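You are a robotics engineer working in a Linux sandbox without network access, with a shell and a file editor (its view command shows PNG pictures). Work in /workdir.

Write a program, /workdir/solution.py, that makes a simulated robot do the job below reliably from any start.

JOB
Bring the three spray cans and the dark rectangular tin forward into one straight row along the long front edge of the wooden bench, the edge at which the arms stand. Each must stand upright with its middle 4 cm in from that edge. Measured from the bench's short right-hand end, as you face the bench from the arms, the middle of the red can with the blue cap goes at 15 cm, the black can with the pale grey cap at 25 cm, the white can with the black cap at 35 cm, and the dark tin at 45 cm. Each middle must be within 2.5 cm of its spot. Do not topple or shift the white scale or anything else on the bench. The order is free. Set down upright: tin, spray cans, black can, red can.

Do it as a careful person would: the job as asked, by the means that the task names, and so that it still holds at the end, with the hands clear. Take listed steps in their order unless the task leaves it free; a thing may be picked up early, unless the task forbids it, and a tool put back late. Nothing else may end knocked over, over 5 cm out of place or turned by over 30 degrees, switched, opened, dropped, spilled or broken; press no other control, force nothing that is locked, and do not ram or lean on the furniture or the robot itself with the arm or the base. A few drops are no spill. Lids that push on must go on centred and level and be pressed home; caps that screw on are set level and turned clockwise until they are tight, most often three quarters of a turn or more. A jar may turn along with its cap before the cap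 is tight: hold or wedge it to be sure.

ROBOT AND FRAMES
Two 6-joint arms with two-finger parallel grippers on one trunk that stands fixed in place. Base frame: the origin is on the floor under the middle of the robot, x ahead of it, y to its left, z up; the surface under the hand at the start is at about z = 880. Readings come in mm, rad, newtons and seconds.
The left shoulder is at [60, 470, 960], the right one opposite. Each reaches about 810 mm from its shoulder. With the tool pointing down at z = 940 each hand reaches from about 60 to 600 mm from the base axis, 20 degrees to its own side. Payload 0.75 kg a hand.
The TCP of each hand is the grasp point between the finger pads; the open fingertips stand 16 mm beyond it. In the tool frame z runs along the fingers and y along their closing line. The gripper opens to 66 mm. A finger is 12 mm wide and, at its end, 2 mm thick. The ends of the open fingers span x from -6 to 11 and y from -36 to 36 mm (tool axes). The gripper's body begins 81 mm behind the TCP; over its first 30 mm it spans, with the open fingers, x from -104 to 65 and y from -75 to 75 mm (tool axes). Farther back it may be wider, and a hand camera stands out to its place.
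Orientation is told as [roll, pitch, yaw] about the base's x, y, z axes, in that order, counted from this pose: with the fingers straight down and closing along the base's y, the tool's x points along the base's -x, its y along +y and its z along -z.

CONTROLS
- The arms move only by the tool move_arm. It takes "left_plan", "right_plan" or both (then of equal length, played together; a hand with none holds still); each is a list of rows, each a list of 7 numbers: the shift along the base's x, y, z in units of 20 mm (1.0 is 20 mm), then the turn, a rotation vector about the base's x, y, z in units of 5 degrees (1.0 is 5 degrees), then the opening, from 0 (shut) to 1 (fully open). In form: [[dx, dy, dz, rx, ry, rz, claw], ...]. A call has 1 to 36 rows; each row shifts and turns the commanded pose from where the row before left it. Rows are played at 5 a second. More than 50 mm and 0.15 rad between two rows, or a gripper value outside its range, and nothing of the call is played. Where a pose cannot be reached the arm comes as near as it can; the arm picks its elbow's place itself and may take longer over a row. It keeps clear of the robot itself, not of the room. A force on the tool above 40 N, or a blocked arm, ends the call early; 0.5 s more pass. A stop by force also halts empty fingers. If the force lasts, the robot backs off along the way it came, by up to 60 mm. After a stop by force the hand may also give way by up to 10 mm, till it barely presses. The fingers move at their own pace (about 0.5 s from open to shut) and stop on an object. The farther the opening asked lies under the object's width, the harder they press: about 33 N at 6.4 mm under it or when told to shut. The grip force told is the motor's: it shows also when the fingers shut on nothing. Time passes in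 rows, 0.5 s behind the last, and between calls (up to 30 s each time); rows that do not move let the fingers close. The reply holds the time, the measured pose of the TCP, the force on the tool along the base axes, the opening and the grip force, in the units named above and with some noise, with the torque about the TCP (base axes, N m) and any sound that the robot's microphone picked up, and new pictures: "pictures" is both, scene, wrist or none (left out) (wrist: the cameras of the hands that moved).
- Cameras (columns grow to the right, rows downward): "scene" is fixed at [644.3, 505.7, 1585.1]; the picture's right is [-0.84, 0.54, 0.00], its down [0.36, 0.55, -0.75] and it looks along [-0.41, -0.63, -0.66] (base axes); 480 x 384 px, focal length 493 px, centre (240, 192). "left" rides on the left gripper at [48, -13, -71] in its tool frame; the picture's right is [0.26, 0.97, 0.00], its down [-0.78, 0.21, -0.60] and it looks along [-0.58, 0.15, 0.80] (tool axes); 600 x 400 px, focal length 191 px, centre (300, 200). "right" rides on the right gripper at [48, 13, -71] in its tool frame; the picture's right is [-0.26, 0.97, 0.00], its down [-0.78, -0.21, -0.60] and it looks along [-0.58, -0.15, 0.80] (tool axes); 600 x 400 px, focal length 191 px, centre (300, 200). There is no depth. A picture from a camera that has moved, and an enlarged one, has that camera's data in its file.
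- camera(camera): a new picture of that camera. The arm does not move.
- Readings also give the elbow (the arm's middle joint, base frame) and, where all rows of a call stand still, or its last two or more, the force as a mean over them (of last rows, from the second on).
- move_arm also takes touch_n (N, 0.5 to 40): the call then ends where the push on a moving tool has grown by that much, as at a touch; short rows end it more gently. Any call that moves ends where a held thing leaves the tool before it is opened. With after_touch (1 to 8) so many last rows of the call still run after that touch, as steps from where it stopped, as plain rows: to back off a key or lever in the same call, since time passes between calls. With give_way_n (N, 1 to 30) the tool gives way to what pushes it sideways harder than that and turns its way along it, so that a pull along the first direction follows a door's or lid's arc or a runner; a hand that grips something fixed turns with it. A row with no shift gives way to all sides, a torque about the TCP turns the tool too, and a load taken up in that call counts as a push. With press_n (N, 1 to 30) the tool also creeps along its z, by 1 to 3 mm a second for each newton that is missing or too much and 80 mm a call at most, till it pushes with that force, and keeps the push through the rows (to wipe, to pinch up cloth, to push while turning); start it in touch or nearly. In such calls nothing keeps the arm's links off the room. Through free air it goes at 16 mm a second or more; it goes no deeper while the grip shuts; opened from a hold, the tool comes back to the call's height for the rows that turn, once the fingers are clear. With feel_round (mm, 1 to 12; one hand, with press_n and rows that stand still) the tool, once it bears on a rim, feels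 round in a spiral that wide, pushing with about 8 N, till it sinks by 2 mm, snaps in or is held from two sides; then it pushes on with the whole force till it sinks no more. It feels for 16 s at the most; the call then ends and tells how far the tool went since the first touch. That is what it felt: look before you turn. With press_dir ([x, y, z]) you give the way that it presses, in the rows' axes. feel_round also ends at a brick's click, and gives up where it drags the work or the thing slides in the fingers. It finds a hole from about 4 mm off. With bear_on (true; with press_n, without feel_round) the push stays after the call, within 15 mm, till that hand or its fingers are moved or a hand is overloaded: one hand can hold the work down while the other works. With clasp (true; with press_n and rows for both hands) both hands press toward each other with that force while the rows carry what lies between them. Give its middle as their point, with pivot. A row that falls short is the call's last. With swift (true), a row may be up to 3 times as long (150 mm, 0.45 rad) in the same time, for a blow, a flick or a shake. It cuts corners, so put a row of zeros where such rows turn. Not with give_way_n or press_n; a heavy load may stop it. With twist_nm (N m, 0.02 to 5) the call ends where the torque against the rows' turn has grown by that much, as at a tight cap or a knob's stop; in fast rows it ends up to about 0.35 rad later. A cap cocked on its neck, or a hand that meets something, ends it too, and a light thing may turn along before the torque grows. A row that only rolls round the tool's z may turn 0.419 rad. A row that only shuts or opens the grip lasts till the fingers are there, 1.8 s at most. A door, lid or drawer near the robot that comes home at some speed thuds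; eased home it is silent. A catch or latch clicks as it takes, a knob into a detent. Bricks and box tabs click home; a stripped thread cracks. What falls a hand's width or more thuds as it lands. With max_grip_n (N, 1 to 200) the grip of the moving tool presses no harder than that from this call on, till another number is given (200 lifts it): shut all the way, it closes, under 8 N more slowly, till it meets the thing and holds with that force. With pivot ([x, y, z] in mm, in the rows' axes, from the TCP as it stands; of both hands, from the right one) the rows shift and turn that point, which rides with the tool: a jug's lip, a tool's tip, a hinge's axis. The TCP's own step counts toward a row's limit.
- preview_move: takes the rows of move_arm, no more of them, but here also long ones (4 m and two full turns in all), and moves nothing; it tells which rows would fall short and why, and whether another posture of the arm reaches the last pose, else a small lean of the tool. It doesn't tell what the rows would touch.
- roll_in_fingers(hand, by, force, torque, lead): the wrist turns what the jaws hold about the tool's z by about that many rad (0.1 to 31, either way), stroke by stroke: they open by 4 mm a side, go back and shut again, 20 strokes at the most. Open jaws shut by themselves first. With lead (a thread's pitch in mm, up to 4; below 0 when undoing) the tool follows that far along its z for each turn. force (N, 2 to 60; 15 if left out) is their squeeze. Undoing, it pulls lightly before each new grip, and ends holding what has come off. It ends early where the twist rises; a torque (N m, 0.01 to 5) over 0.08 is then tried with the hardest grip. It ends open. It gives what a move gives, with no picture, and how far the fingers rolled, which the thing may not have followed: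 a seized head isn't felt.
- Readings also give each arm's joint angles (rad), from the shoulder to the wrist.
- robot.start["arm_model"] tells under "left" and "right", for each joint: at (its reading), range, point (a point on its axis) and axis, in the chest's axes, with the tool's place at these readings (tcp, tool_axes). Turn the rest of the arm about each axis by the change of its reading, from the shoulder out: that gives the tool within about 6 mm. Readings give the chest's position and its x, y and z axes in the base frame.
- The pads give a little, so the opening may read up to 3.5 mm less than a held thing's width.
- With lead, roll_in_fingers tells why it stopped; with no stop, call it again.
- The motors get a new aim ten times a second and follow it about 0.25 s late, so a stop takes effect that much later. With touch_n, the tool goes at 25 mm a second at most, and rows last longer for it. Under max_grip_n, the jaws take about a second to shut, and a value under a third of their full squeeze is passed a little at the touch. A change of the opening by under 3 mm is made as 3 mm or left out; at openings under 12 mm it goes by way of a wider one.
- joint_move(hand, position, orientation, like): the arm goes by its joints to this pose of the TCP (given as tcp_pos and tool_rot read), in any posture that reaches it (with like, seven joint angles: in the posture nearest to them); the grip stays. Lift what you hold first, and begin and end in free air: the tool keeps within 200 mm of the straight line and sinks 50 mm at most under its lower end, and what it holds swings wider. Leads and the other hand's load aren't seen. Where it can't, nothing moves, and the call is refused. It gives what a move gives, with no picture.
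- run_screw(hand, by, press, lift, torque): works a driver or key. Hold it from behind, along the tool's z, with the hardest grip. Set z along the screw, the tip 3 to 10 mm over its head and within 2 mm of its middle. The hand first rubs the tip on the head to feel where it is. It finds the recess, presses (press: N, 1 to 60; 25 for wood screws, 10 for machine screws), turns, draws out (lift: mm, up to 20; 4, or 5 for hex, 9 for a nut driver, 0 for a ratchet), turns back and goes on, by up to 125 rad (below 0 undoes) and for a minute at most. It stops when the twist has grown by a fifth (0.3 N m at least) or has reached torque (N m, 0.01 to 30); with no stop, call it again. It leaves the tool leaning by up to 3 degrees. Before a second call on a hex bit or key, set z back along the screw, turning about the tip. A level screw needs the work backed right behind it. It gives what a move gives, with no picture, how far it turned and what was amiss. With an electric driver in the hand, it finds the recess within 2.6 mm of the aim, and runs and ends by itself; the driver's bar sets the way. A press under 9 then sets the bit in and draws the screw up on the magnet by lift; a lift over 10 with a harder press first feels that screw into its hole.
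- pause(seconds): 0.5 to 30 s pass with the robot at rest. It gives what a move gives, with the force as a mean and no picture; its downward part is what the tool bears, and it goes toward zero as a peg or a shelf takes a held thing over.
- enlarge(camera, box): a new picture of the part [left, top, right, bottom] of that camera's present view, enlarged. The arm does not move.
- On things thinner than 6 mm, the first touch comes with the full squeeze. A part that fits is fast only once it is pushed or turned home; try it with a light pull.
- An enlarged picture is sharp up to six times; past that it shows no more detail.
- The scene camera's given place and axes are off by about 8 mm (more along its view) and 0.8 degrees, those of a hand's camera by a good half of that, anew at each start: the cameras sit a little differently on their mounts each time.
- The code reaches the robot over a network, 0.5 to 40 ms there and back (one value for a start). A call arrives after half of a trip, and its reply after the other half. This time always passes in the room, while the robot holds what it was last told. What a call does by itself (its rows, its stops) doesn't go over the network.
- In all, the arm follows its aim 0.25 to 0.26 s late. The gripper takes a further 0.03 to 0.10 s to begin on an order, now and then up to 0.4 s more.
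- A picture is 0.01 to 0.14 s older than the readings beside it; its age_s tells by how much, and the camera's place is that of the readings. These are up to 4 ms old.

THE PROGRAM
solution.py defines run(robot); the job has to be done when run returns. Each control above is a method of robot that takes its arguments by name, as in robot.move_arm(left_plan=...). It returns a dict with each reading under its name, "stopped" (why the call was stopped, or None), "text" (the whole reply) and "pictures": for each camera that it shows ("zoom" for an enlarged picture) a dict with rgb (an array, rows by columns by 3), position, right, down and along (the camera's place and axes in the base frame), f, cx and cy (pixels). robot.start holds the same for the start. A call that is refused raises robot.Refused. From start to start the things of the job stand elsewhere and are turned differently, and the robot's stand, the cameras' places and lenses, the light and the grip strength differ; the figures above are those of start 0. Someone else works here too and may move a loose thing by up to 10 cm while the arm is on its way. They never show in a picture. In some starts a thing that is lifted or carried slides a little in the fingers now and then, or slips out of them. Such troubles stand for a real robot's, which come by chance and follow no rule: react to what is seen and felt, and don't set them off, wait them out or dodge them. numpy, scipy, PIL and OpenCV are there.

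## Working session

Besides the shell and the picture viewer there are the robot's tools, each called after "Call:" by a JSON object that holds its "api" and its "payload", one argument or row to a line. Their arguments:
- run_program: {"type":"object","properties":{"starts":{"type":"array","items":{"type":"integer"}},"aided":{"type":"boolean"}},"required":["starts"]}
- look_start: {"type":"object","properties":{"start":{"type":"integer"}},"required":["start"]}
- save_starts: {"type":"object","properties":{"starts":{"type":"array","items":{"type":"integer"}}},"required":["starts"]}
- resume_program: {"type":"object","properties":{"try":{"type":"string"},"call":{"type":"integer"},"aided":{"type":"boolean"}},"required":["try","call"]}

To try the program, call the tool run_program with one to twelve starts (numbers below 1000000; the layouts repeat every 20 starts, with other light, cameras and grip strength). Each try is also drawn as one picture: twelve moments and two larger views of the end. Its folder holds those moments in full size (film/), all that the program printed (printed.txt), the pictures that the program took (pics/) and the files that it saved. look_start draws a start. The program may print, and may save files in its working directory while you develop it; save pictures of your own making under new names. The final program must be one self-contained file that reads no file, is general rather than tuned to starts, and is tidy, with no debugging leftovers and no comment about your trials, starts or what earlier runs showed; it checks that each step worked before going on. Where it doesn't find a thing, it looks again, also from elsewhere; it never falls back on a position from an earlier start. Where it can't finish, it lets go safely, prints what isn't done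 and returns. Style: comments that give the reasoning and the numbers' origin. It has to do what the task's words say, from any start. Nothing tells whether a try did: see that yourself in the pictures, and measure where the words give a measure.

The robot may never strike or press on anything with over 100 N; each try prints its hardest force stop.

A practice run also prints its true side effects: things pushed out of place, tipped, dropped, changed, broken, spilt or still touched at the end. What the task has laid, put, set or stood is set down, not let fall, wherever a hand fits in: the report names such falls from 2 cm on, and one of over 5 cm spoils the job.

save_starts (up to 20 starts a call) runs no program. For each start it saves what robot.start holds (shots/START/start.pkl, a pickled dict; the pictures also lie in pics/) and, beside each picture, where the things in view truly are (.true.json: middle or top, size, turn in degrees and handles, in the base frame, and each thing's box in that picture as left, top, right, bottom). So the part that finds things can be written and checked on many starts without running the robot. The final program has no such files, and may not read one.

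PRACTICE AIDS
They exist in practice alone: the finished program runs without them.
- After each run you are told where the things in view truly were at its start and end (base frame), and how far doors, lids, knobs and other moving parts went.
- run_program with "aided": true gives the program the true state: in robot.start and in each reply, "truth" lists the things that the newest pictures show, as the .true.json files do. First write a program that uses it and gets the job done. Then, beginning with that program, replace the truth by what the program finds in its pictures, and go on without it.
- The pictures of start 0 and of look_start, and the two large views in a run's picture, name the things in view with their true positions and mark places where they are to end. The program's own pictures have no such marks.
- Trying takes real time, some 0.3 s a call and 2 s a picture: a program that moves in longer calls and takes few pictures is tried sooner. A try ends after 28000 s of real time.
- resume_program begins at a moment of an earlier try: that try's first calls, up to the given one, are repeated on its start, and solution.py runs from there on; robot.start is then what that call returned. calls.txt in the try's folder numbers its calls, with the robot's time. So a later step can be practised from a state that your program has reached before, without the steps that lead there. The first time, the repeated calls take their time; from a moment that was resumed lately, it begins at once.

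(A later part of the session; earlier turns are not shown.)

View /workdir/pics/w0.png

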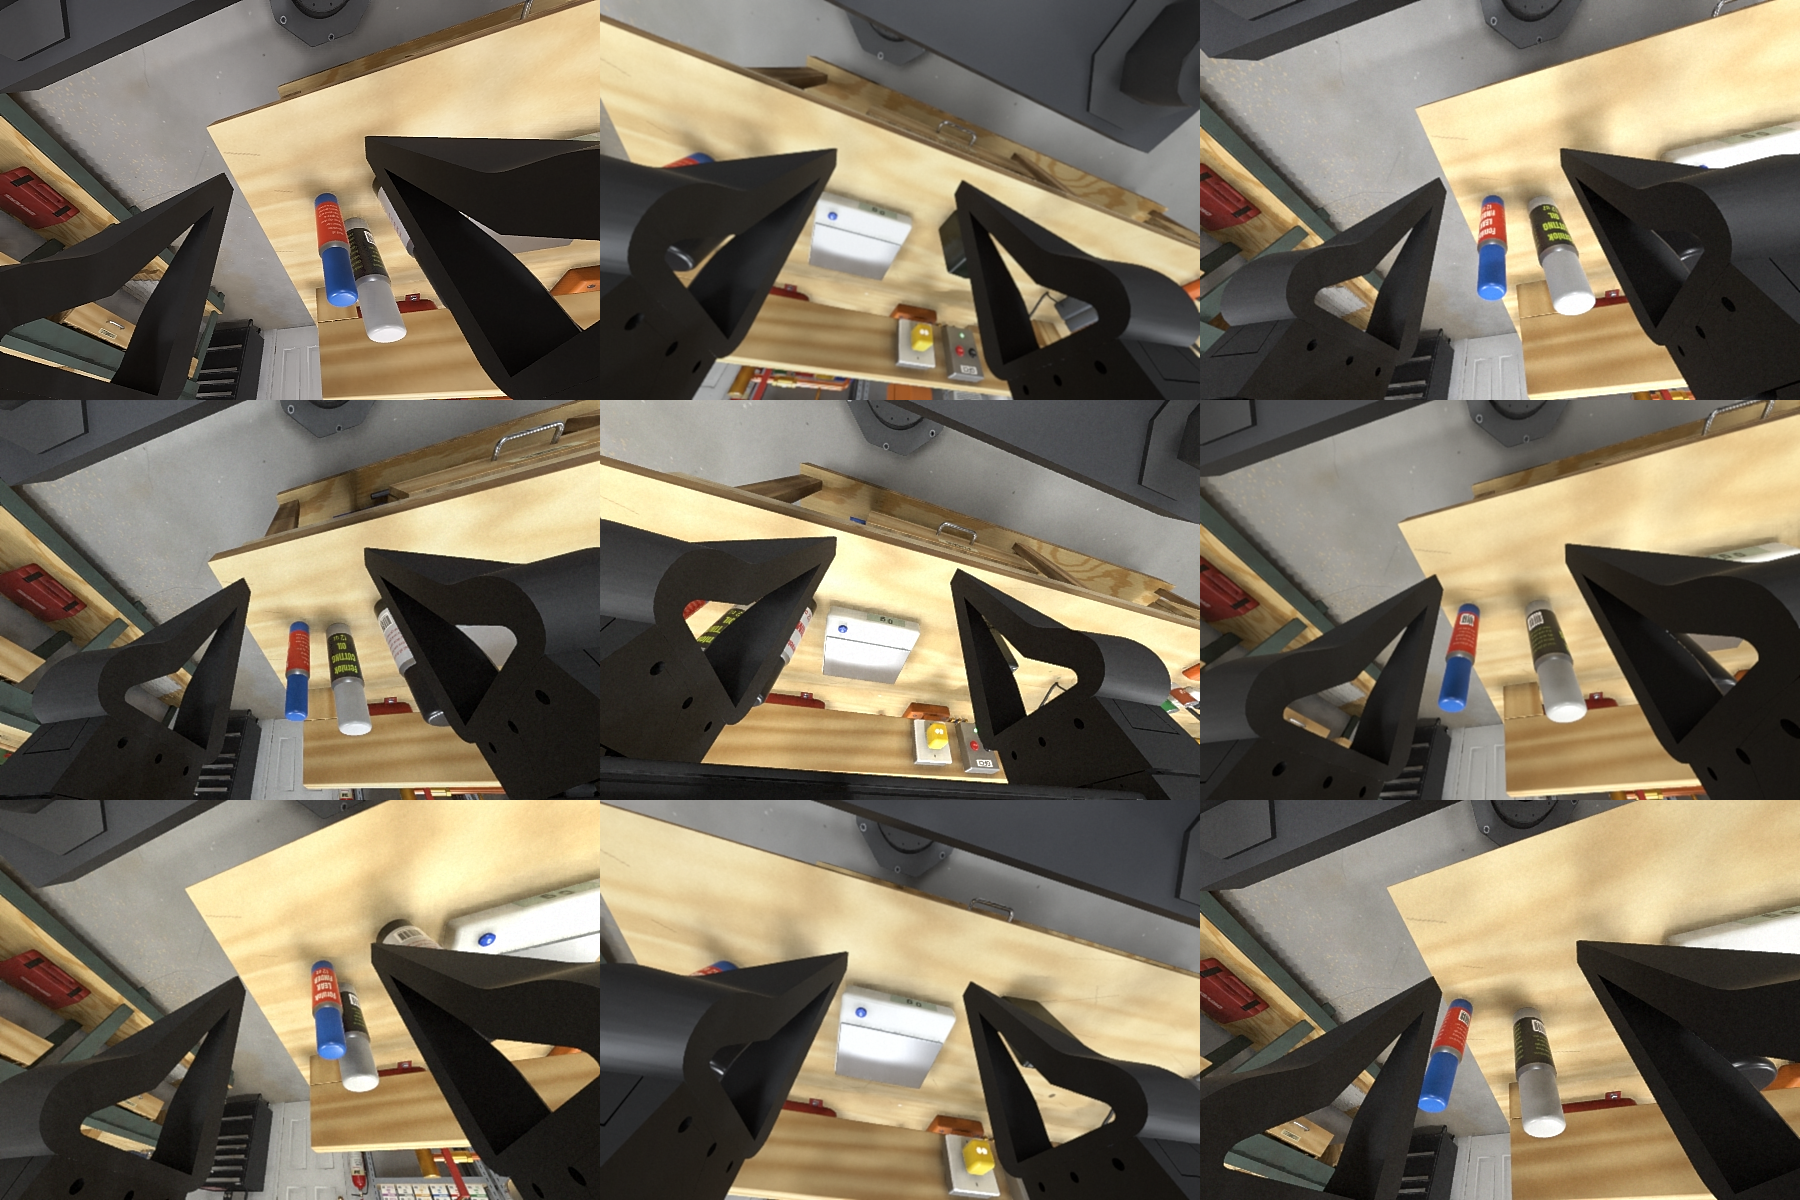

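```bash
mkdir -p /workdir/dev && cd /workdir && cat > dev/common.py <<'EOF'
import pickle, json, numpy as np, cv2
from PIL import Image
from scipy.spatial.transform import Rotation as Rot
def load(i):
    s=pickle.load(open(f'/workdir/shots/{i}/start.pkl','rb'))
    T={}
    for c in ['scene','left','right']:
        T[c]={t['name']:t for t in json.load(open(f'/workdir/shots/{i}/pics/000_{c}.true.json'))['things']}
    al={}
    for c in T: al.update(T[c])
    return s,T,al
def proj(p,X,R=None,C=None):
    if R is None: R=np.array([p['right'],p['down'],p['along']])
    if C is None: C=np.array(p['position'])
    q=(np.asarray(X,float)-C)@R.T
    return np.stack([p['cx']+p['f']*q[...,0]/q[...,2],p['cy']+p['f']*q[...,1]/q[...,2]],-1)
EOF
cat > dev/e1.py <<'EOF'
from common import *
for i in range(20):
    s,T,al=load(i)
    out=f'{i:2d} '
    for c in ['scene','left','right']:
        t=T[c].get('scale tare button')
        if t and 'box' in t:
            b=t['box']; u=np.array([(b[0]+b[2])/2,(b[1]+b[3])/2]); p=s['pictures'][c]
            R=np.array([p['right'],p['down'],p['along']])
            d=R.T@np.array([(u[0]-p['cx'])/p['f'],(u[1]-p['cy'])/p['f'],1]); X=p['position']+d*(919-p['position'][2])/d[2]
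            e=X-t['centre']; d0=np.array(t['centre'])-p['position']
            out+=f" {c} err {e[:2].round(0)} ang {np.degrees(np.arccos(d@d0/np.linalg.norm(d)/np.linalg.norm(d0))):.1f} |"
    print(out)
EOF
cd dev && python3 e1.py
```

```text
 0  scene err [-9. -1.] ang 0.5 | left err [ 6. -1.] ang 0.8 | right err [-16. -32.] ang 3.7 |
 1  scene err [ 8. -6.] ang 0.7 | left err [-12.  -1.] ang 1.8 |
 2  scene err [-20. -16.] ang 0.9 | left err [-3.  7.] ang 1.4 | right err [ -8. -14.] ang 1.8 |
 3  scene err [2. 3.] ang 0.2 | left err [ -3. -13.] ang 2.0 |
 4  scene err [ 16. -16.] ang 0.8 | left err [17. 27.] ang 4.8 |
 5  scene err [-8. 11.] ang 0.9 | left err [14. -3.] ang 2.1 |
 6  scene err [-4. -4.] ang 0.4 | left err [-14.  -9.] ang 2.0 |
 7  scene err [-4.  5.] ang 0.3 |
 8  scene err [ 1. 18.] ang 0.7 | left err [15. 15.] ang 3.7 | right err [-29.  19.] ang 5.3 |
 9  scene err [0. 7.] ang 0.3 | left err [-4.  0.] ang 0.7 |
10  scene err [ 1. -9.] ang 0.5 | left err [-4.  7.] ang 1.3 | right err [10. 11.] ang 1.4 |
11  scene err [-1. 16.] ang 0.8 | left err [ 10. -16.] ang 3.3 |
12  scene err [-12.  -6.] ang 0.8 | left err [-2. 14.] ang 2.6 | right err [-8. 28.] ang 3.3 |
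13  scene err [ 1. -2.] ang 0.1 | left err [-4.  7.] ang 1.4 | right err [-2. -0.] ang 0.3 |
14  scene err [ 4. -1.] ang 0.3 | left err [-0. 11.] ang 2.0 | right err [-12.  -2.] ang 1.5 |
15  scene err [ -7. -15.] ang 0.7 | left err [-1. -3.] ang 0.5 |
16  scene err [2. 9.] ang 0.4 | left err [0. 7.] ang 1.3 | right err [-9. -9.] ang 1.3 |
17  scene err [  7. -24.] ang 1.0 | left err [-0. 11.] ang 2.2 | right err [  7. -15.] ang 2.0 |
18  scene err [1. 4.] ang 0.3 | left err [11. -6.] ang 1.9 |
19  scene err [-11.  -8.] ang 0.9 | left err [16. 11.] ang 3.1 |
```

```bash
cd /workdir && cat > solution.py <<'EOF'
import numpy as np, pickle, time
from scipy.spatial.transform import Rotation as Rot
R0=np.diag([-1.,1.,-1.])
def ori(az,tilt,spin=0):
    return Rot.from_euler('z',az,degrees=True).as_matrix()@Rot.from_euler('y',-tilt,degrees=True).as_matrix()@Rot.from_euler('z',spin,degrees=True).as_matrix()@R0
def pose(r,h):
    return np.array(r[h+'_tcp_pos']),Rot.from_euler('xyz',r[h+'_tool_rot']).as_matrix()@R0
LOG=[]
def run(robot):
    r=robot.start
    cmd={h:pose(r,h) for h in ('left','right')}
    def go(h,p,R,g=1,step=25,pics='none',tag='',**kw):
        nonlocal r
        p0,Ra=cmd[h]; p=np.array(p,float)
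        rv=Rot.from_matrix(R@Ra.T).as_rotvec()
        n=int(max(1,np.ceil(np.linalg.norm(p-p0)/step),np.ceil(np.linalg.norm(rv)/0.12)))
        row=list((p-p0)/n/20)+list(np.degrees(rv)/n/5)+[g]
        r=robot.move_arm(**{h+'_plan':[row]*n},pictures=pics,**kw)
        cmd[h]=(p,R)
        pm,Rm=pose(r,h)
        print(tag,h,'t',r['clock'],'err',(pm-p).round(1),np.degrees(Rot.from_matrix(Rm@R.T).as_rotvec()).round(1),'F',r[h+'_wrist_force'],r['stopped'])
        LOG.append((tag,h,r))
        return r
    p,R=cmd['right']
    for k in range(3): go('right',p,R,tag='zero')
    print(r['text']); print(r.keys())
    go('right',p+[0,0,80],R,tag='up')
    for k in range(2): go('right',p+[0,0,80],R,tag='zero')
    for d in (2,4,6,8,6,4,2,0,-2,-4): go('right',p+[0,d,80],R,tag=f'y{d}')
    for d in (2,4,6,8,6,4,2,0,-2,-4): go('right',p+[d,0,80],R,tag=f'x{d}')
    for d in (2,4,6,8,6,4,2,0,-2,-4): go('right',p+[0,0,80+d],R,tag=f'z{d}')
    go('right',[330,-300,1230],ori(0,0),pics='wrist',tag='high')
    go('right',[330,-300,1230],ori(0,0),g=0,pics='wrist',tag='high closed')
    go('right',[380,-300,1230],ori(0,-15),g=0,pics='wrist',tag='high back')
    go('right',[400,-300,1250],ori(20,20,150),g=1,pics='wrist',tag='high spun')
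    go('right',[300,-250,1200],ori(20,20,0),g=1,pics='wrist',tag='t20')
    go('left',[250,300,1200],ori(0,0),g=1,pics='none',tag='left away')
    T=np.array([435,-127,1045.])
    for back in (120,60):
        Rg=ori(15,40)
        go('right',T-back*Rg[:,2],Rg,pics='both',tag=f'pre{back}')
    print(r['text'])
    z=robot.enlarge(camera='right',box=[200,100,400,233])
    print({k:(v.shape if k=='rgb' else v) for k,v in z['pictures']['zoom'].items()}, z['text'], z.keys())
    LOG.append(('zoom','right',z))
    z=robot.enlarge(camera='scene',box=[0,0,480,384])
    print({k:(v.shape if k=='rgb' else v) for k,v in z['pictures']['zoom'].items()})
    LOG.append(('zoom','scene',z))
    z=robot.enlarge(camera='right',box=[0,0,600,400])
    print({k:(v.shape if k=='rgb' else v) for k,v in z['pictures']['zoom'].items()})
    LOG.append(('zoom','right',z))
    z=robot.camera(camera='scene'); print(z['text'],z.keys())
    print(robot.preview_move(right_plan=[[10,10,0,0,0,0,1]]))
    pickle.dump(LOG,open('log.pkl','wb'))
EOF
```

```text
(no output)
```

Call:
{"api": "run_program", "payload": {
  "starts": [0],
  "aided": true
}}

```text
start 0: the program ran to its end; ended at 47 s after 49 calls; force stops 0; side effects: none; picture: runs/003_start0/film.png
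truly, at the start (base frame, mm): chalk line tin middle [386.0, 230.0, 937.0], turned -94.0 degrees; primer spray can middle [435.0, -127.0, 975.0], turned 173.0 degrees; cutting oil can middle [496.0, -256.0, 970.0], turned -52.0 degrees; leak finder can middle [424.0, -354.0, 965.0], turned -24.0 degrees; scale tare button middle [425.0, -30.0, 919.0], slid to -0.0 (shut 0.0, open 4.0); parts scale middle [500.0, 30.0, 900.0], turned -90.0 degrees; outlet tester middle [624.0, 230.0, 1020.0], turned -90.0 degrees
truly, at the end (base frame, mm): chalk line tin middle [386.0, 230.0, 937.0], turned -94.0 degrees; primer spray can middle [435.0, -127.0, 975.0], turned 173.0 degrees; cutting oil can middle [496.0, -256.0, 970.0], turned -52.0 degrees; leak finder can middle [424.0, -354.0, 965.0], turned -24.0 degrees; scale tare button middle [425.0, -30.0, 919.0], slid to -0.0 (shut 0.0, open 4.0); parts scale middle [500.0, 30.0, 900.0], turned -90.0 degrees; outlet tester middle [624.0, 230.0, 1020.0], turned -90.0 degrees; ground fault reset button middle [641.0, 342.0, 1025.0], slid to -0.0 (shut 0.0, open 4.0); ground fault test button middle [641.0, 378.0, 1025.0], slid to -0.0 (shut 0.0, open 4.0)
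truly, parts that move: scale tare button slides from 0 (shut) to 4 (open) mm: -0 at the start, -0 to -0 on the way, -0 at the end; ground fault reset button slides from 0 (shut) to 4 (open) mm: -0 at the start, -0 to -0 on the way, -0 at the end; ground fault test button slides from 0 (shut) to 4 (open) mm: -0 at the start, -0 to -0 on the way, -0 at the end
05.7, 1585.1]), 'right': array([-0.8387,  0.5445,  0.    ]), 'down': array([ 0.3597,  0.554 , -0.7508]), 'along': array([-0.4089, -0.6298, -0.6605]), 'f': 492.9, 'cx': 240.0, 'cy': 192.0, 'age_s': 0.118, 'rgb': (384, 480, 3)}
{'position': array([ 261.8, -146.3, 1096.1]), 'right': array([-0.1138,  0.9705,  0.2123]), 'down': array([ 0.0183, -0.2116,  0.9772]), 'along': array([0.9933, 0.1151, 0.0063]), 'f': 190.7, 'cx': 300.0, 'cy': 200.0, 'age_s': 0.1, 'rgb': (400, 600, 3)}
taken dict_keys(['stopped', 'text', 'taken', 'truth', 'pictures'])
{'stopped': None, 'text': 'right hand would fall short: row 1 (row 1: the arm is stretched; short by 39.0 mm and 0.0 rad; no clear posture reaches the last pose from here; it does with the tool turned by [0.297, -0.297, 0.297] rad about the base axes)', 'right hand would fall short': 'row 1 (row 1: the arm is stretched; short by 39.0 mm and 0.0 rad; no clear posture reaches the last pose from here; it does with the tool turned by [0.297, -0.297, 0.297] rad about the base axes)', 'truth': [{'name': 'chalk line tin', 'centre': [386.0, 230.0, 937.0], 'size': [70.0, 50.0, 115.0], 'yaw': -94.0, 'tilt': 0, 'foot_top_z': [880.0, 995.0]}, {'name': 'primer spray can', 'centre': [435.0, -127.0, 975.0], 'size': [56.0, 56.0, 190.0], 'yaw': 173.0, 'tilt': 0, 'foot_top_z': [880.0, 1070.0]}, {'name': 'cutting oil can', 'centre': [496.0, -256.0, 970.0], 'size': [52.0, 52.0, 180.0], 'yaw': -52.0, 'tilt':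 0, 'foot_top_z': [880.0, 1060.0]}, {'name': 'leak finder can', 'centre': [424.0, -354.0, 965.0], 'size': [40.0, 40.0, 170.0], 'yaw': -24.0, 'tilt': 0, 'foot_top_z': [880.0, 1050.0]}, {'name': 'scale tare button', 'centre': [425.0, -30.0, 919.0], 'handles': [[425.0, -30.0, 923.0]], 'moves': 'slides', 'axis': [0.0, 0.0, -1.0], 'now': -0.0, 'shut_open': [0.0, 4.0]}, {'name': 'parts scale', 'centre': [500.0, 30.0, 900.0], 'size': [190.0, 200.0, 41.0], 'yaw': -90.0, 'tilt': 0, 'foot_top_z': [880.0, 921.0]}, {'name': 'outlet tester', 'centre': [624.0, 230.0, 1020.0], 'size': [34.0, 40.0, 69.0], 'yaw': -90.0, 'tilt': 90, 'foot_top_z': [1000.0, 1040.0]}, {'name': 'ground fault reset button', 'centre': [641.0, 342.0, 1025.0], 'handles': [[637.0, 342.0, 1025.0]], 'moves': 'slides', 'axis': [1.0, 0.0, 0.0], 'now': -0.0, 'shut_open': [0.0, 4.0]}, {'name': 'ground fault test button', 'centre': [641.0, 378.0, 1025.0], 'handles': [[637.0, 378.0, 1025.0]], 'moves': 'slides', 'axis': [1.0, 0.0, 0.0], 'now': -0.0, 'shut_open': [0.0, 4.0]}], 'pictures': {}}
```

```bash
cd /workdir/runs/003_start0; ls . pics film; cut -c1-260 printed.txt | head -130 | grep -v "^left_\|^chest\|^right_"; tail -5 calls.txt | cut -c1-200
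```

```text
.:
calls.txt
film
film.png
log.pkl
pics
printed.txt
solution.py

film:
00_0s.png
01_5s.png
02_10s.png
03_15s.png
04_20s.png
05_26s.png
06_36s.png
07_44s.png
08_45s.png
09_46s.png
10_47s.png
11_47s.png

pics:
000_left.json
000_left.png
000_right.json
000_right.png
000_scene.json
000_scene.png
042_right.json
042_right.png
043_right.json
043_right.png
044_right.json
044_right.png
045_right.json
045_right.png
047_right.json
047_right.png
050_right.json
050_right.png
050_scene.json
050_scene.png
051_right.json
051_right.png
051_scene.json
051_scene.png
052_zoom.json
052_zoom.png
053_zoom.json
053_zoom.png
054_zoom.json
054_zoom.png
055_scene.json
055_scene.png
zero right t 0.8 err [-0.1 -0.1  0. ] [0. 0. 0.] F [0.5, -0.7, 2.0] None
zero right t 1.5 err [-0.1 -0.1  0. ] [0. 0. 0.] F [0.4, -0.3, 1.5] None
zero right t 2.2 err [ 0.  -0.1  0. ] [ 0.  -0.1  0. ] F [1.0, 0.4, 0.9] None
clock: 2.2
right joints allow a turn about the tool's z of: [2.443, -3.491]
dict_keys(['stopped', 'text', 'clock', 'left_tcp_pos', 'left_tool_rot', 'left_wrist_force', 'left_mean force', 'left_torque', 'left_gripper_width', 'left_finger_force', 'left_joint angles', 'left_elbow', 'right_tcp_pos', 'right_tool_rot', 'right_wrist_force', 
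up right t 3.6 err [-0.6 -0.3  0.2] [ 0.3 -0.6 -0. ] F [-12.8, -5.2, -14.0] None
zero right t 4.3 err [-0.4 -0.3  1. ] [ 0.3 -0.5 -0. ] F [-11.8, -5.4, -14.9] None
zero right t 5.0 err [-0.4 -0.3  1.1] [ 0.3 -0.5 -0. ] F [-12.4, -3.9, -13.3] None
y2 right t 5.8 err [ 0.3 -1.9  1.3] [ 0.2 -0.5 -0. ] F [-10.6, -5.9, -15.1] None
y4 right t 6.5 err [-0.1 -2.9  1.8] [ 0.2 -0.5 -0. ] F [-10.9, -6.5, -13.4] None
y6 right t 7.2 err [-0.1 -2.6  1.1] [ 0.2 -0.4 -0. ] F [-11.7, -7.6, -14.9] None
y8 right t 8.0 err [-0.2 -2.3  0.3] [ 0.2 -0.3 -0. ] F [-11.8, -8.4, -13.4] None
y6 right t 8.7 err [0.2 0.2 0.8] [ 0.2 -0.5 -0. ] F [-7.5, -3.6, -7.4] None
y4 right t 9.4 err [0.9 0.9 0.8] [ 0.2 -0.5 -0. ] F [-0.3, 1.1, 0.0] None
y2 right t 10.2 err [1.6 1.4 0.9] [ 0.2 -0.4 -0. ] F [0.6, 1.7, 0.9] None
y0 right t 10.9 err [2.2 2.4 0.6] [ 0.2 -0.3 -0. ] F [7.2, 4.8, 9.9] None
y-2 right t 11.6 err [ 2.8  2.9 -0.1] [ 0.1 -0.3 -0. ] F [7.9, 4.8, 9.5] None
y-4 right t 12.4 err [ 3.5  1.9 -2.7] [-0.1  0.3  0. ] F [11.6, 6.8, 12.2] None
x2 right t 13.1 err [ 0.8 -0.8 -2.9] [-0.2  0.3  0. ] F [-3.6, -3.2, -6.1] None
x4 right t 13.8 err [-0.9 -0.6 -1.4] [0. 0. 0.] F [-8.8, -5.1, -11.7] None
x6 right t 14.6 err [-2.6 -0.5  0.5] [ 0.2 -0.3 -0. ] F [-12.4, -6.0, -13.7] None
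x8 right t 15.3 err [-1.7  0.1  1. ] [ 0.2 -0.5 -0. ] F [-14.5, -5.3, -14.8] None
x6 right t 16.0 err [0.4 0.  1.1] [ 0.3 -0.5 -0. ] F [-6.2, -3.5, -7.4] None
x4 right t 16.8 err [2.3 0.  1. ] [ 0.2 -0.5 -0. ] F [3.1, 0.0, 2.2] None
x2 right t 17.5 err [ 3.7  0.8 -0.7] [ 0.1 -0.2 -0. ] F [8.9, 3.5, 10.3] None
x0 right t 18.2 err [ 4.5  1.6 -3.5] [-0.2  0.3  0. ] F [12.6, 5.3, 12.2] None
x-2 right t 19.0 err [ 5.8  2.3 -3.9] [-0.2  0.3  0. ] F [14.7, 6.1, 12.4] None
x-4 right t 19.7 err [ 5.6  1.8 -4.6] [-0.3  0.6  0. ] F [12.9, 4.8, 10.9] None
z2 right t 20.4 err [ 1.2  1.9 -3.1] [-0.1  0.2  0. ] F [-6.7, -3.1, -11.5] None
z4 right t 21.2 err [ 0.8  1.5 -2.1] [0. 0. 0.] F [-8.6, -4.1, -13.1] None
z6 right t 22.0 err [-0.4  1.1  0.3] [ 0.2 -0.3 -0. ] F [-10.3, -4.2, -12.9] None
z8 right t 22.7 err [-1.3  0.4  0.9] [ 0.2 -0.4 -0. ] F [-12.3, -5.1, -15.1] None
z6 right t 23.5 err [-0.8  0.2  2.9] [ 0.2 -0.5 -0. ] F [3.8, 3.9, 9.8] None
z4 right t 24.2 err [0.2 0.8 1.1] [ 0.1 -0.2 -0. ] F [6.5, 3.3, 10.5] None
z2 right t 24.9 err [ 1.   1.2 -0.2] [ 0.  -0.1  0. ] F [9.0, 5.3, 11.1] None
z0 right t 25.7 err [ 1.9  1.6 -1. ] [0. 0. 0.] F [8.7, 4.6, 10.7] None
z-2 right t 26.4 err [ 2.4  2.  -1.9] [-0.1  0.3  0. ] F [11.4, 5.7, 13.2] None
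z-4 right t 27.2 err [ 3.1  2.2 -2.4] [-0.2  0.4  0. ] F [11.5, 4.4, 12.2] None
high right t 28.1 err [-1.2 -0.8  0.8] [ 0.1 -0.3 -0.1] F [-11.7, -8.2, -16.1] None
high closed right t 29.2 err [-1.5  0.4  1.2] [ 0.1 -0.3  0.1] F [-11.9, -7.7, -16.6] None
high back right t 30.0 err [-50.5   0.7   1.1] [  0.1 -15.3  -0. ] F [-12.9, -7.3, -17.5] None
high spun right t 35.6 err [-49.    0.3   1.1] [ 1.4 15.6  2.1] F [-13.8, -7.0, -20.1] None
t20 right t 40.6 err [-47.4   1.8   2.5] [  5.6 -14.1   0.6] F [1.2, -1.4, 0.1] None
left away left t 43.5 err [ 3.3 -4.1  3.7] [-0.2  0.   0. ] F [7.4, -7.7, 8.5] None
pre120 right t 45.2 err [-48.6  -0.9   2.9] [  4.1 -13.9   0.2] F [0.7, 0.3, 5.6] None
pre60 right t 46.4 err [-49.8   1.    3.5] [  4.2 -14.2   0.5] F [-0.5, 1.2, 6.2] None
clock: 46.4
right joints allow a turn about the tool's z of: [1.745, -4.363]
{'position': array([ 261.6, -146.3, 1096.3]), 'right': array([-0.1139,  0.9705,  0.2124]), 'down': array([ 0.0184, -0.2117,  0.9772]), 'along': array([0.9933, 0.1152, 0.0062]), 'f': 572.2, 'cx': 300.0, 'cy': 300.5, 'age_s': 0.107, 'rgb': (400, 600, 3)} 3.00 ti
{'position': array([ 644.3,  505.7, 1585.1]), 'right': array([-0.8387,  0.5445,  0.    ]), 'down': array([ 0.3597,  0.554 , -0.7508]), 'along': array([-0.4089, -0.6298, -0.6605]), 'f': 492.9, 'cx': 240.0, 'cy': 192.0, 'age_s': 0.118, 'rgb': (384, 480, 3)}
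{'position': array([ 261.8, -146.3, 1096.1]), 'right': array([-0.1138,  0.9705,  0.2123]), 'down': array([ 0.0183, -0.2116,  0.9772]), 'along': array([0.9933, 0.1151, 0.0063]), 'f': 190.7, 'cx': 300.0, 'cy': 200.0, 'age_s': 0.1, 'rgb': (400, 600, 3)}
taken dict_keys(['stopped', 'text', 'taken', 'truth', 'pictures'])
{'stopped': None, 'text': 'right hand would fall short: row 1 (row 1: the arm is stretched; short by 39.0 mm and 0.0 rad; no clear posture reaches the last pose from here; it does with the tool turned by [0.297, -0.297, 0.297] rad about the base axes)', 'right
45 46.4 s enlarge
46 46.5 s enlarge
47 46.5 s enlarge
48 46.5 s camera
49 46.6 s preview_move
```

```bash
cd /workdir; cat > dev/mont.py <<'EOF'
import numpy as np, cv2
from PIL import Image
def mont(ims,path,cols=3,labels=None,size=None):
    if size: ims=[cv2.resize(i,size,interpolation=cv2.INTER_AREA) for i in ims]
    H=max(i.shape[0] for i in ims);W=max(i.shape[1] for i in ims)
    rows=(len(ims)+cols-1)//cols
    out=np.zeros((rows*H,cols*W,3),np.uint8)
    for k,i in enumerate(ims):
        i=np.ascontiguousarray(i).copy()
        if labels: cv2.putText(i,str(labels[k]),(4,16),0,0.55,(255,0,255),2)
        out[k//cols*H:k//cols*H+i.shape[0],k%cols*W:k%cols*W+i.shape[1]]=i
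    Image.fromarray(out).save(path)
EOF
cd dev; python3 -c "
from mont import *
import pickle
L=pickle.load(open('../runs/003_start0/log.pkl','rb'))
ims=[];lab=[]
for t,h,r in L:
    for c,p in r['pictures'].items(): ims.append(p['rgb']);lab.append(t+' '+c)
mont(ims[:12],'../pics/a.png',3,lab)
"
```

```text
(no output)
```

View /workdir/pics/a.png

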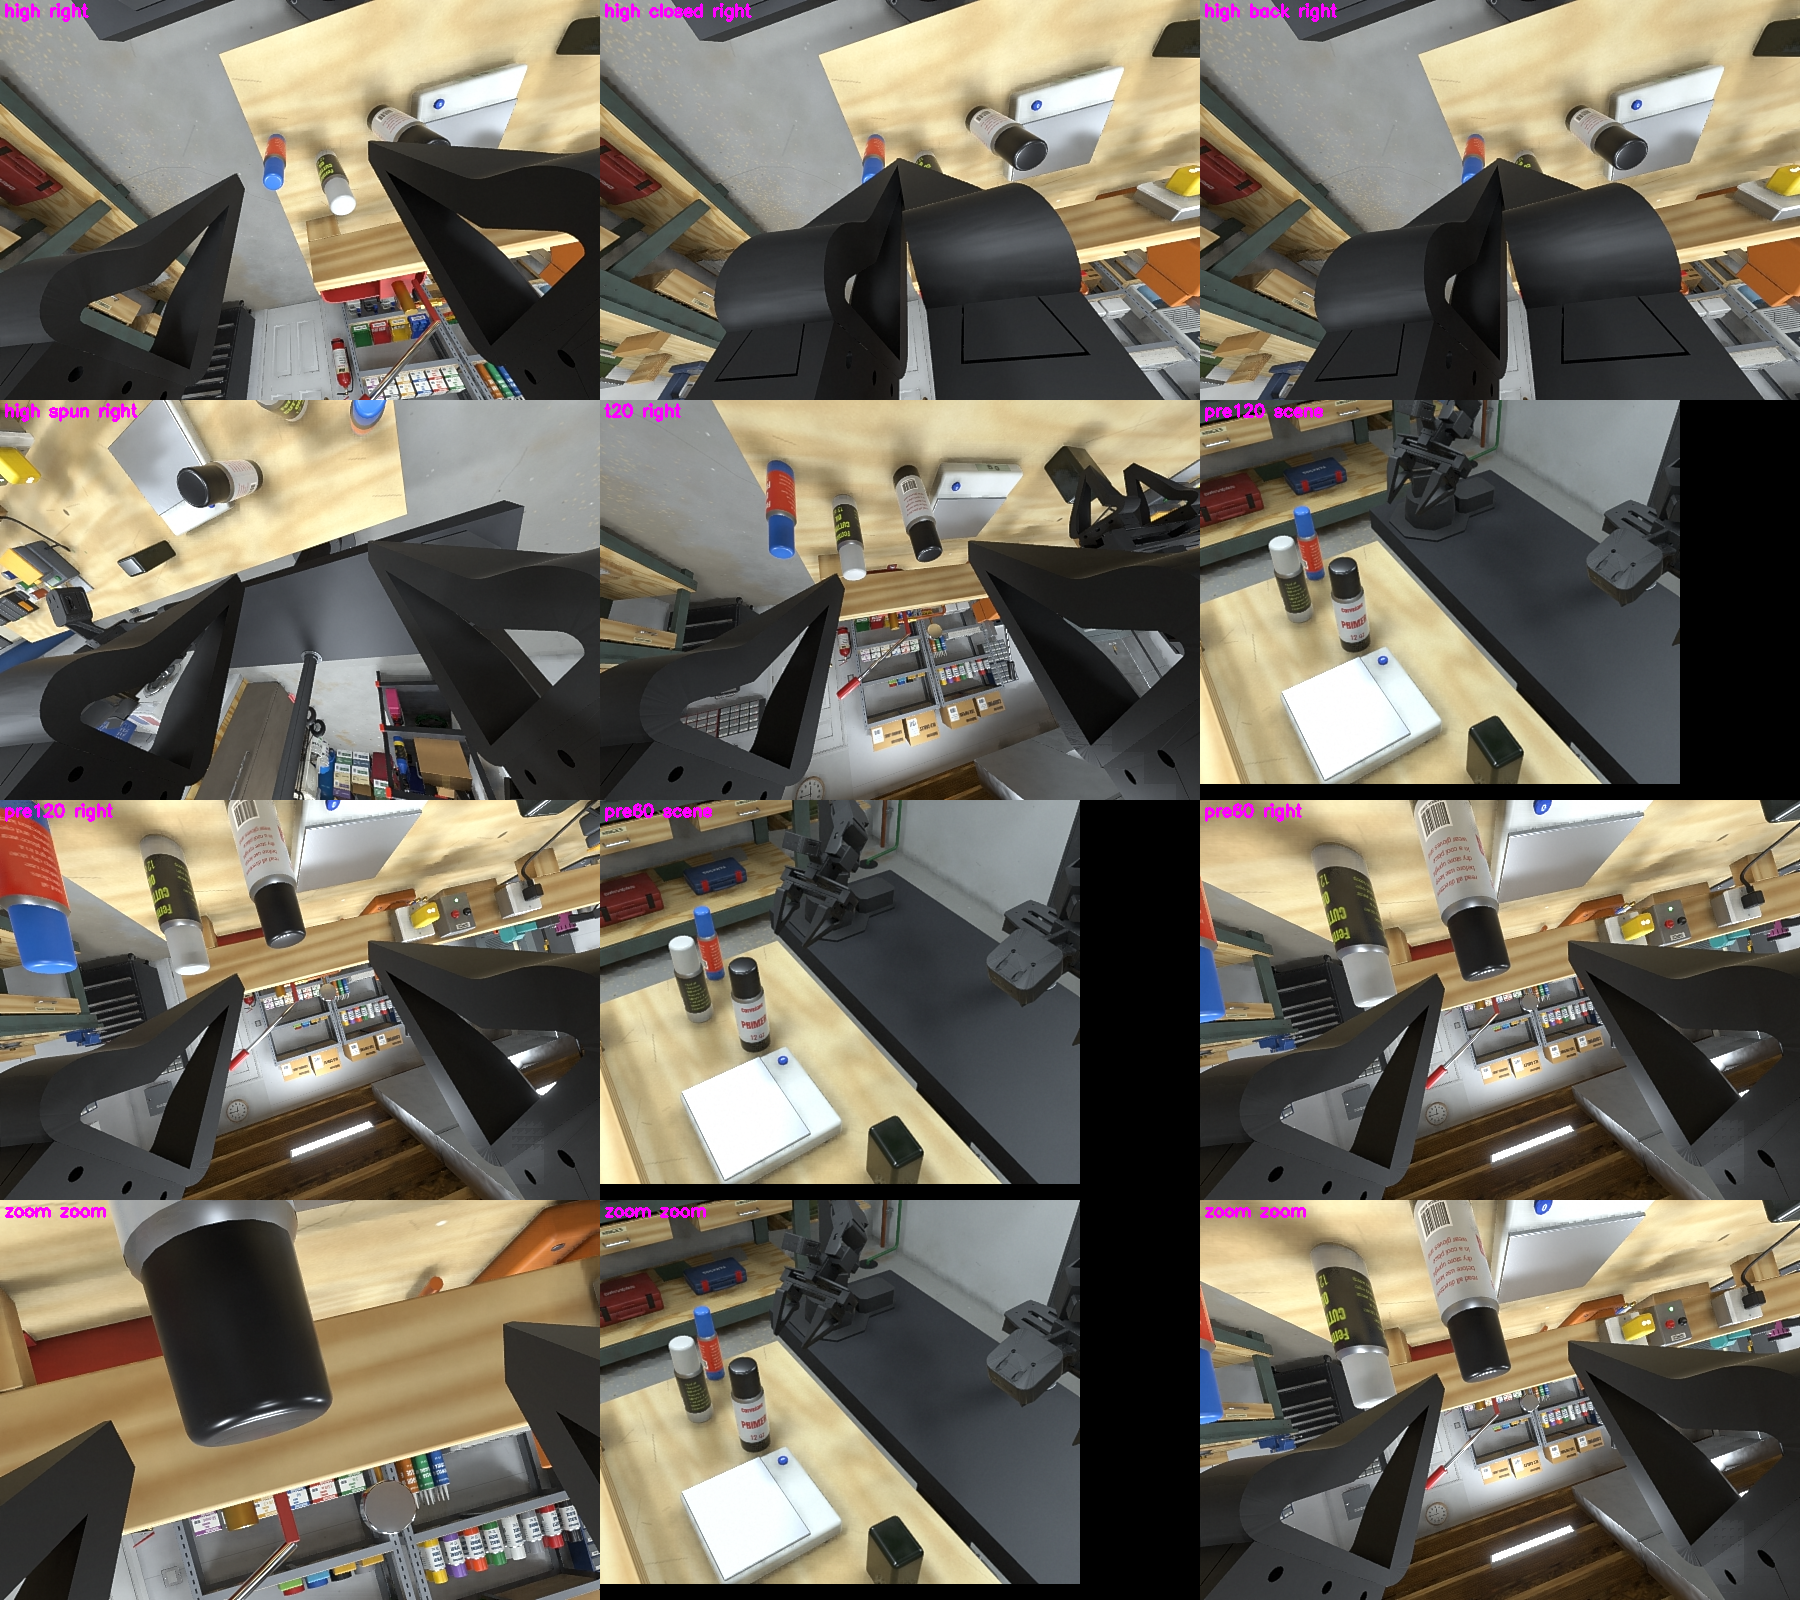

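```bash
cd /workdir/dev; python3 -c "
import pickle
L=pickle.load(open('../runs/003_start0/log.pkl','rb'))
for t,h,r in L:
    if t in('high back',): print(r['text']); print([k for k in r.keys()])
"
cd /workdir && cat > solution.py <<'EOF'
import numpy as np, pickle, time
from scipy.spatial.transform import Rotation as Rot
R0=np.diag([-1.,1.,-1.])
def ori(az,tilt,spin=0):
    return Rot.from_euler('z',az,degrees=True).as_matrix()@Rot.from_euler('y',-tilt,degrees=True).as_matrix()@Rot.from_euler('z',spin,degrees=True).as_matrix()@R0
def pose(r,h):
    return np.array(r[h+'_tcp_pos']),Rot.from_euler('xyz',r[h+'_tool_rot']).as_matrix()@R0
LOG=[]
def run(robot):
    r=robot.start
    T={t['name']:t for t in r['truth']}
    def go(h,p,R,g=1,step=25,pics='none',tag='',**kw):
        nonlocal r
        p0,Ra=pose(r,h); p=np.array(p,float)
        rv=Rot.from_matrix(R@Ra.T).as_rotvec()
        n=int(max(1,np.ceil(np.linalg.norm(p-p0)/step),np.ceil(np.linalg.norm(rv)/0.12)))
        row=list((p-p0)/n/20)+list(np.degrees(rv)/n/5)+[g]
        r=robot.move_arm(**{h+'_plan':[row]*n+[[0]*6+[g]]},pictures=pics,**kw)
        pm,Rm=pose(r,h)
        print(tag,h,'t',r['clock'],'err',(pm-p).round(1),np.degrees(Rot.from_matrix(Rm@R.T).as_rotvec()).round(1),'F',r[h+'_wrist_force'],r['stopped'])
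        LOG.append((tag,h,r))
        return r
    def zoom(cam,X,half):
        p=robot.camera(camera=cam)['pictures'][cam] if cam!='scene' else robot.start['pictures']['scene']
        R=np.array([p['right'],p['down'],p['along']]); q=R@(np.array(X)-p['position'])
        u,v=p['cx']+p['f']*q[0]/q[2],p['cy']+p['f']*q[1]/q[2]; s=half*p['f']/q[2]
        H,W=p['rgb'].shape[:2]
        z=robot.enlarge(camera=cam,box=[int(max(0,u-s*W/H)),int(max(0,v-s)),int(min(W,u+s*W/H)),int(min(H,v+s))])
        LOG.append(('zoom',cam,z))
    for n in ('chalk line tin','primer spray can','cutting oil can','leak finder can'):
        zoom('scene',T[n]['centre'],110)
    go('left',[300,300,1200],ori(0,0),pics='wrist',tag='left high')
    go('right',[320,-300,1220],ori(0,0),pics='wrist',tag='right high')
    for cam in ('left','right'):
        z=robot.enlarge(camera=cam,box=[200,110,400,243]); LOG.append(('tips',cam,z))
    for h,n,az in (('left','chalk line tin',0),('right','primer spray can',20),('right','cutting oil can',20),('right','leak finder can',10)):
        c=np.array(T[n]['centre']); top=T[n]['foot_top_z'][1]
        for tilt,back in ((25,100),(25,50)):
            Rg=ori(az,tilt)
            P=np.array([c[0],c[1],top-20])-back*Rg[:,2]
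            if back==100: go(h,P+[0,0,40],Rg)
            go(h,P,Rg,pics='wrist',tag=f'{n[:5]} {back}')
        go(h,P+[-30,0,90],Rg)
    pickle.dump(LOG,open('log.pkl','wb'))
EOF
```

```text
clock: 30.0
left_tcp_pos: [286.2, 51.9, 1080.5]
left_tool_rot: [0.014, 0.007, 0.0]
left_wrist_force: [-0.6, 1.1, -0.7]
left_torque: [-0.06, -0.04, 0.04]
left_gripper_width: 66.1
left_finger_force: 0.1
left_joint angles: [1.075, 0.473, 0.0, 0.827, 0.0, 1.857, 1.075]
left_elbow: [149.9, 303.1, 1199.8]
right_tcp_pos: [329.5, -299.3, 1231.1]
right_tool_rot: [0.002, -0.005, 0.0]
right_wrist_force: [-12.9, -7.3, -17.5]
right_torque: [0.15, -0.38, -0.04]
right_gripper_width: 0.0
right_finger_force: 25.9
right_joint angles: [0.565, 0.047, 0.0, 0.904, -0.002, 2.185, 0.564]
right_elbow: [121.9, -430.0, 1257.1]
right hand out of reach, approached as far as the arm can: row 1 (row 1: joint 5 at its end (1 is at the shoulder); short by 15.0 mm and 0.07 rad)
right joints allow a turn about the tool's z of: [2.443, -3.491]
chest position: [-0.1, -0.0, 960.0]
chest axes: [[1.0, 0.0, 0.0], [0.0, 1.0, 0.0], [0.0, 0.0, 1.0]]
['stopped', 'text', 'clock', 'left_tcp_pos', 'left_tool_rot', 'left_wrist_force', 'left_torque', 'left_gripper_width', 'left_finger_force', 'left_joint angles', 'left_elbow', 'right_tcp_pos', 'right_tool_rot', 'right_wrist_force', 'right_torque', 'right_gripper_width', 'right_finger_force', 'right_joint angles', 'right_elbow', 'right hand out of reach, approached as far as the arm can', "right joints allow a turn about the tool's z of", 'chest position', 'chest axes', 'truth', 'pictures']
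```

Call:
{"api": "run_program", "payload": {
  "starts": [19],
  "aided": true
}}

```text
start 19: the program ran to its end; ended at 29 s after 24 calls; force stops 0; side effects: none; picture: runs/004_start19/film.png
truly, at the start (base frame, mm): chalk line tin middle [379.0, 306.0, 937.0], turned -93.0 degrees; primer spray can middle [407.0, -65.0, 975.0], turned 171.0 degrees; cutting oil can middle [448.0, -198.0, 970.0], turned 20.0 degrees; leak finder can middle [424.0, -312.0, 965.0], turned 52.0 degrees; scale tare button middle [425.0, 20.0, 919.0], slid to -0.0 (shut 0.0, open 4.0); parts scale middle [500.0, 80.0, 900.0], turned -90.0 degrees; outlet tester middle [624.0, 280.0, 1020.0], turned -90.0 degrees
truly, at the end (base frame, mm): chalk line tin middle [379.0, 306.0, 937.0], turned -93.0 degrees; primer spray can middle [407.0, -65.0, 975.0], turned 171.0 degrees; cutting oil can middle [448.0, -198.0, 970.0], turned 20.0 degrees; leak finder can middle [424.0, -312.0, 965.0], turned 52.0 degrees; outlet tester middle [624.0, 280.0, 1020.0], turned -90.0 degrees; ground fault reset button middle [641.0, 392.0, 1025.0], slid to -0.0 (shut 0.0, open 4.0); parts scale middle [500.0, 80.0, 900.0], turned -90.0 degrees; scale tare button middle [425.0, 20.0, 919.0], slid to -0.0 (shut 0.0, open 4.0); ground fault test button middle [641.0, 428.0, 1025.0], slid to -0.0 (shut 0.0, open 4.0); label printer plug middle [636.0, 620.0, 1020.0], turned -90.0 degrees
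truly, parts that move: scale tare button slides from 0 (shut) to 4 (open) mm: -0 at the start, -0 to -0 on the way, -0 at the end; ground fault reset button slides from 0 (shut) to 4 (open) mm: -0 at the start, -0 to -0 on the way, -0 at the end; ground fault test button slides from 0 (shut) to 4 (open) mm: -0 at the start, -0 to -0 on the way, -0 at the end; fuses drawer slides from 0 (shut) to 270 (open) mm: 0 at the start, 0 to 0 on the way, 0 at the end
left high left t 2.9 err [ 6.8 -5.3 -4. ] [0.2 1.1 0.4] F [1.9, -1.0, -8.2] None
right high right t 5.2 err [ 1.4  1.6 -0.7] [ 0.   0.2 -0.3] F [-7.7, -4.5, -14.0] None
 left t 6.8 err [-4.1  4.9  4.7] [-0.1 -0.3 -1. ] F [10.3, -8.2, 7.6] None
chalk 100 left t 7.9 err [-3.6  1.7  2.1] [-0.7 -0.7  0.2] F [3.4, -2.2, 5.8] None
chalk 50 left t 9.2 err [-0.5  0.6  6.6] [-0.4 -0.5  0.1] F [-0.7, -1.1, 6.9] None
 left t 10.8 err [  3.   -2.5 -15.2] [1.3 1.3 0. ] F [1.4, -1.1, -7.8] None
 right t 13.5 err [-0.9 -1.3 -0.9] [-0.1  0.3  0.1] F [-11.0, -18.2, -14.9] None
prime 100 right t 14.6 err [  2.5   5.2 -13.9] [-1.5  0.8  0.4] F [13.0, 19.2, 11.7] None
prime 50 right t 15.8 err [-2.1  0.3  0.4] [-0.  -0.2  0.3] F [10.1, 18.7, 8.4] None
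 right t 17.3 err [-3.4 -4.5 12.4] [ 1.5 -1.  -0.6] F [-10.1, -19.5, -18.7] None
 right t 19.2 err [ 6.3  4.4 -6.8] [-0.5  1.3  0.2] F [13.0, 12.6, 11.2] None
cutti 100 right t 20.3 err [-0.5 -2.   1.5] [0.1 0.3 0.1] F [12.0, 10.6, 8.7] None
cutti 50 right t 21.7 err [-5.5 -2.4 13.6] [ 1.1 -1.5  0.1] F [0.6, 1.9, 7.3] None
 right t 23.2 err [ 1.8 -3.5 -4.4] [-0.4  0.  -0.3] F [-9.2, -10.2, -11.7] None
 right t 24.9 err [ 2.3  4.4 -5.5] [-0.4  1.1  0.2] F [10.4, 8.4, 9.4] None
leak  100 right t 26.1 err [-0.7 -0.1  1.4] [-0.   0.1  0.2] F [10.0, 8.2, 7.6] None
leak  50 right t 27.4 err [-3.7 -2.8  8. ] [ 0.8 -1.3  0. ] F [-0.4, 1.4, 7.2] None
 right t 28.9 err [  3.3   1.3 -14.7] [-1.   1.2 -0.2] F [0.4, -1.3, -8.2] None
```

```bash
cd /workdir/dev; python3 -c "
from mont import *
import pickle
L=pickle.load(open('../runs/004_start19/log.pkl','rb'))
ims=[];lab=[]
for t,h,r in L:
    for c,p in r['pictures'].items(): ims.append(p['rgb']);lab.append(t+' '+h)
mont(ims[:4],'../pics/a.png',4,lab)
mont(ims[4:],'../pics/b.png',3,lab[4:])
"
```

```text
(no output)
```

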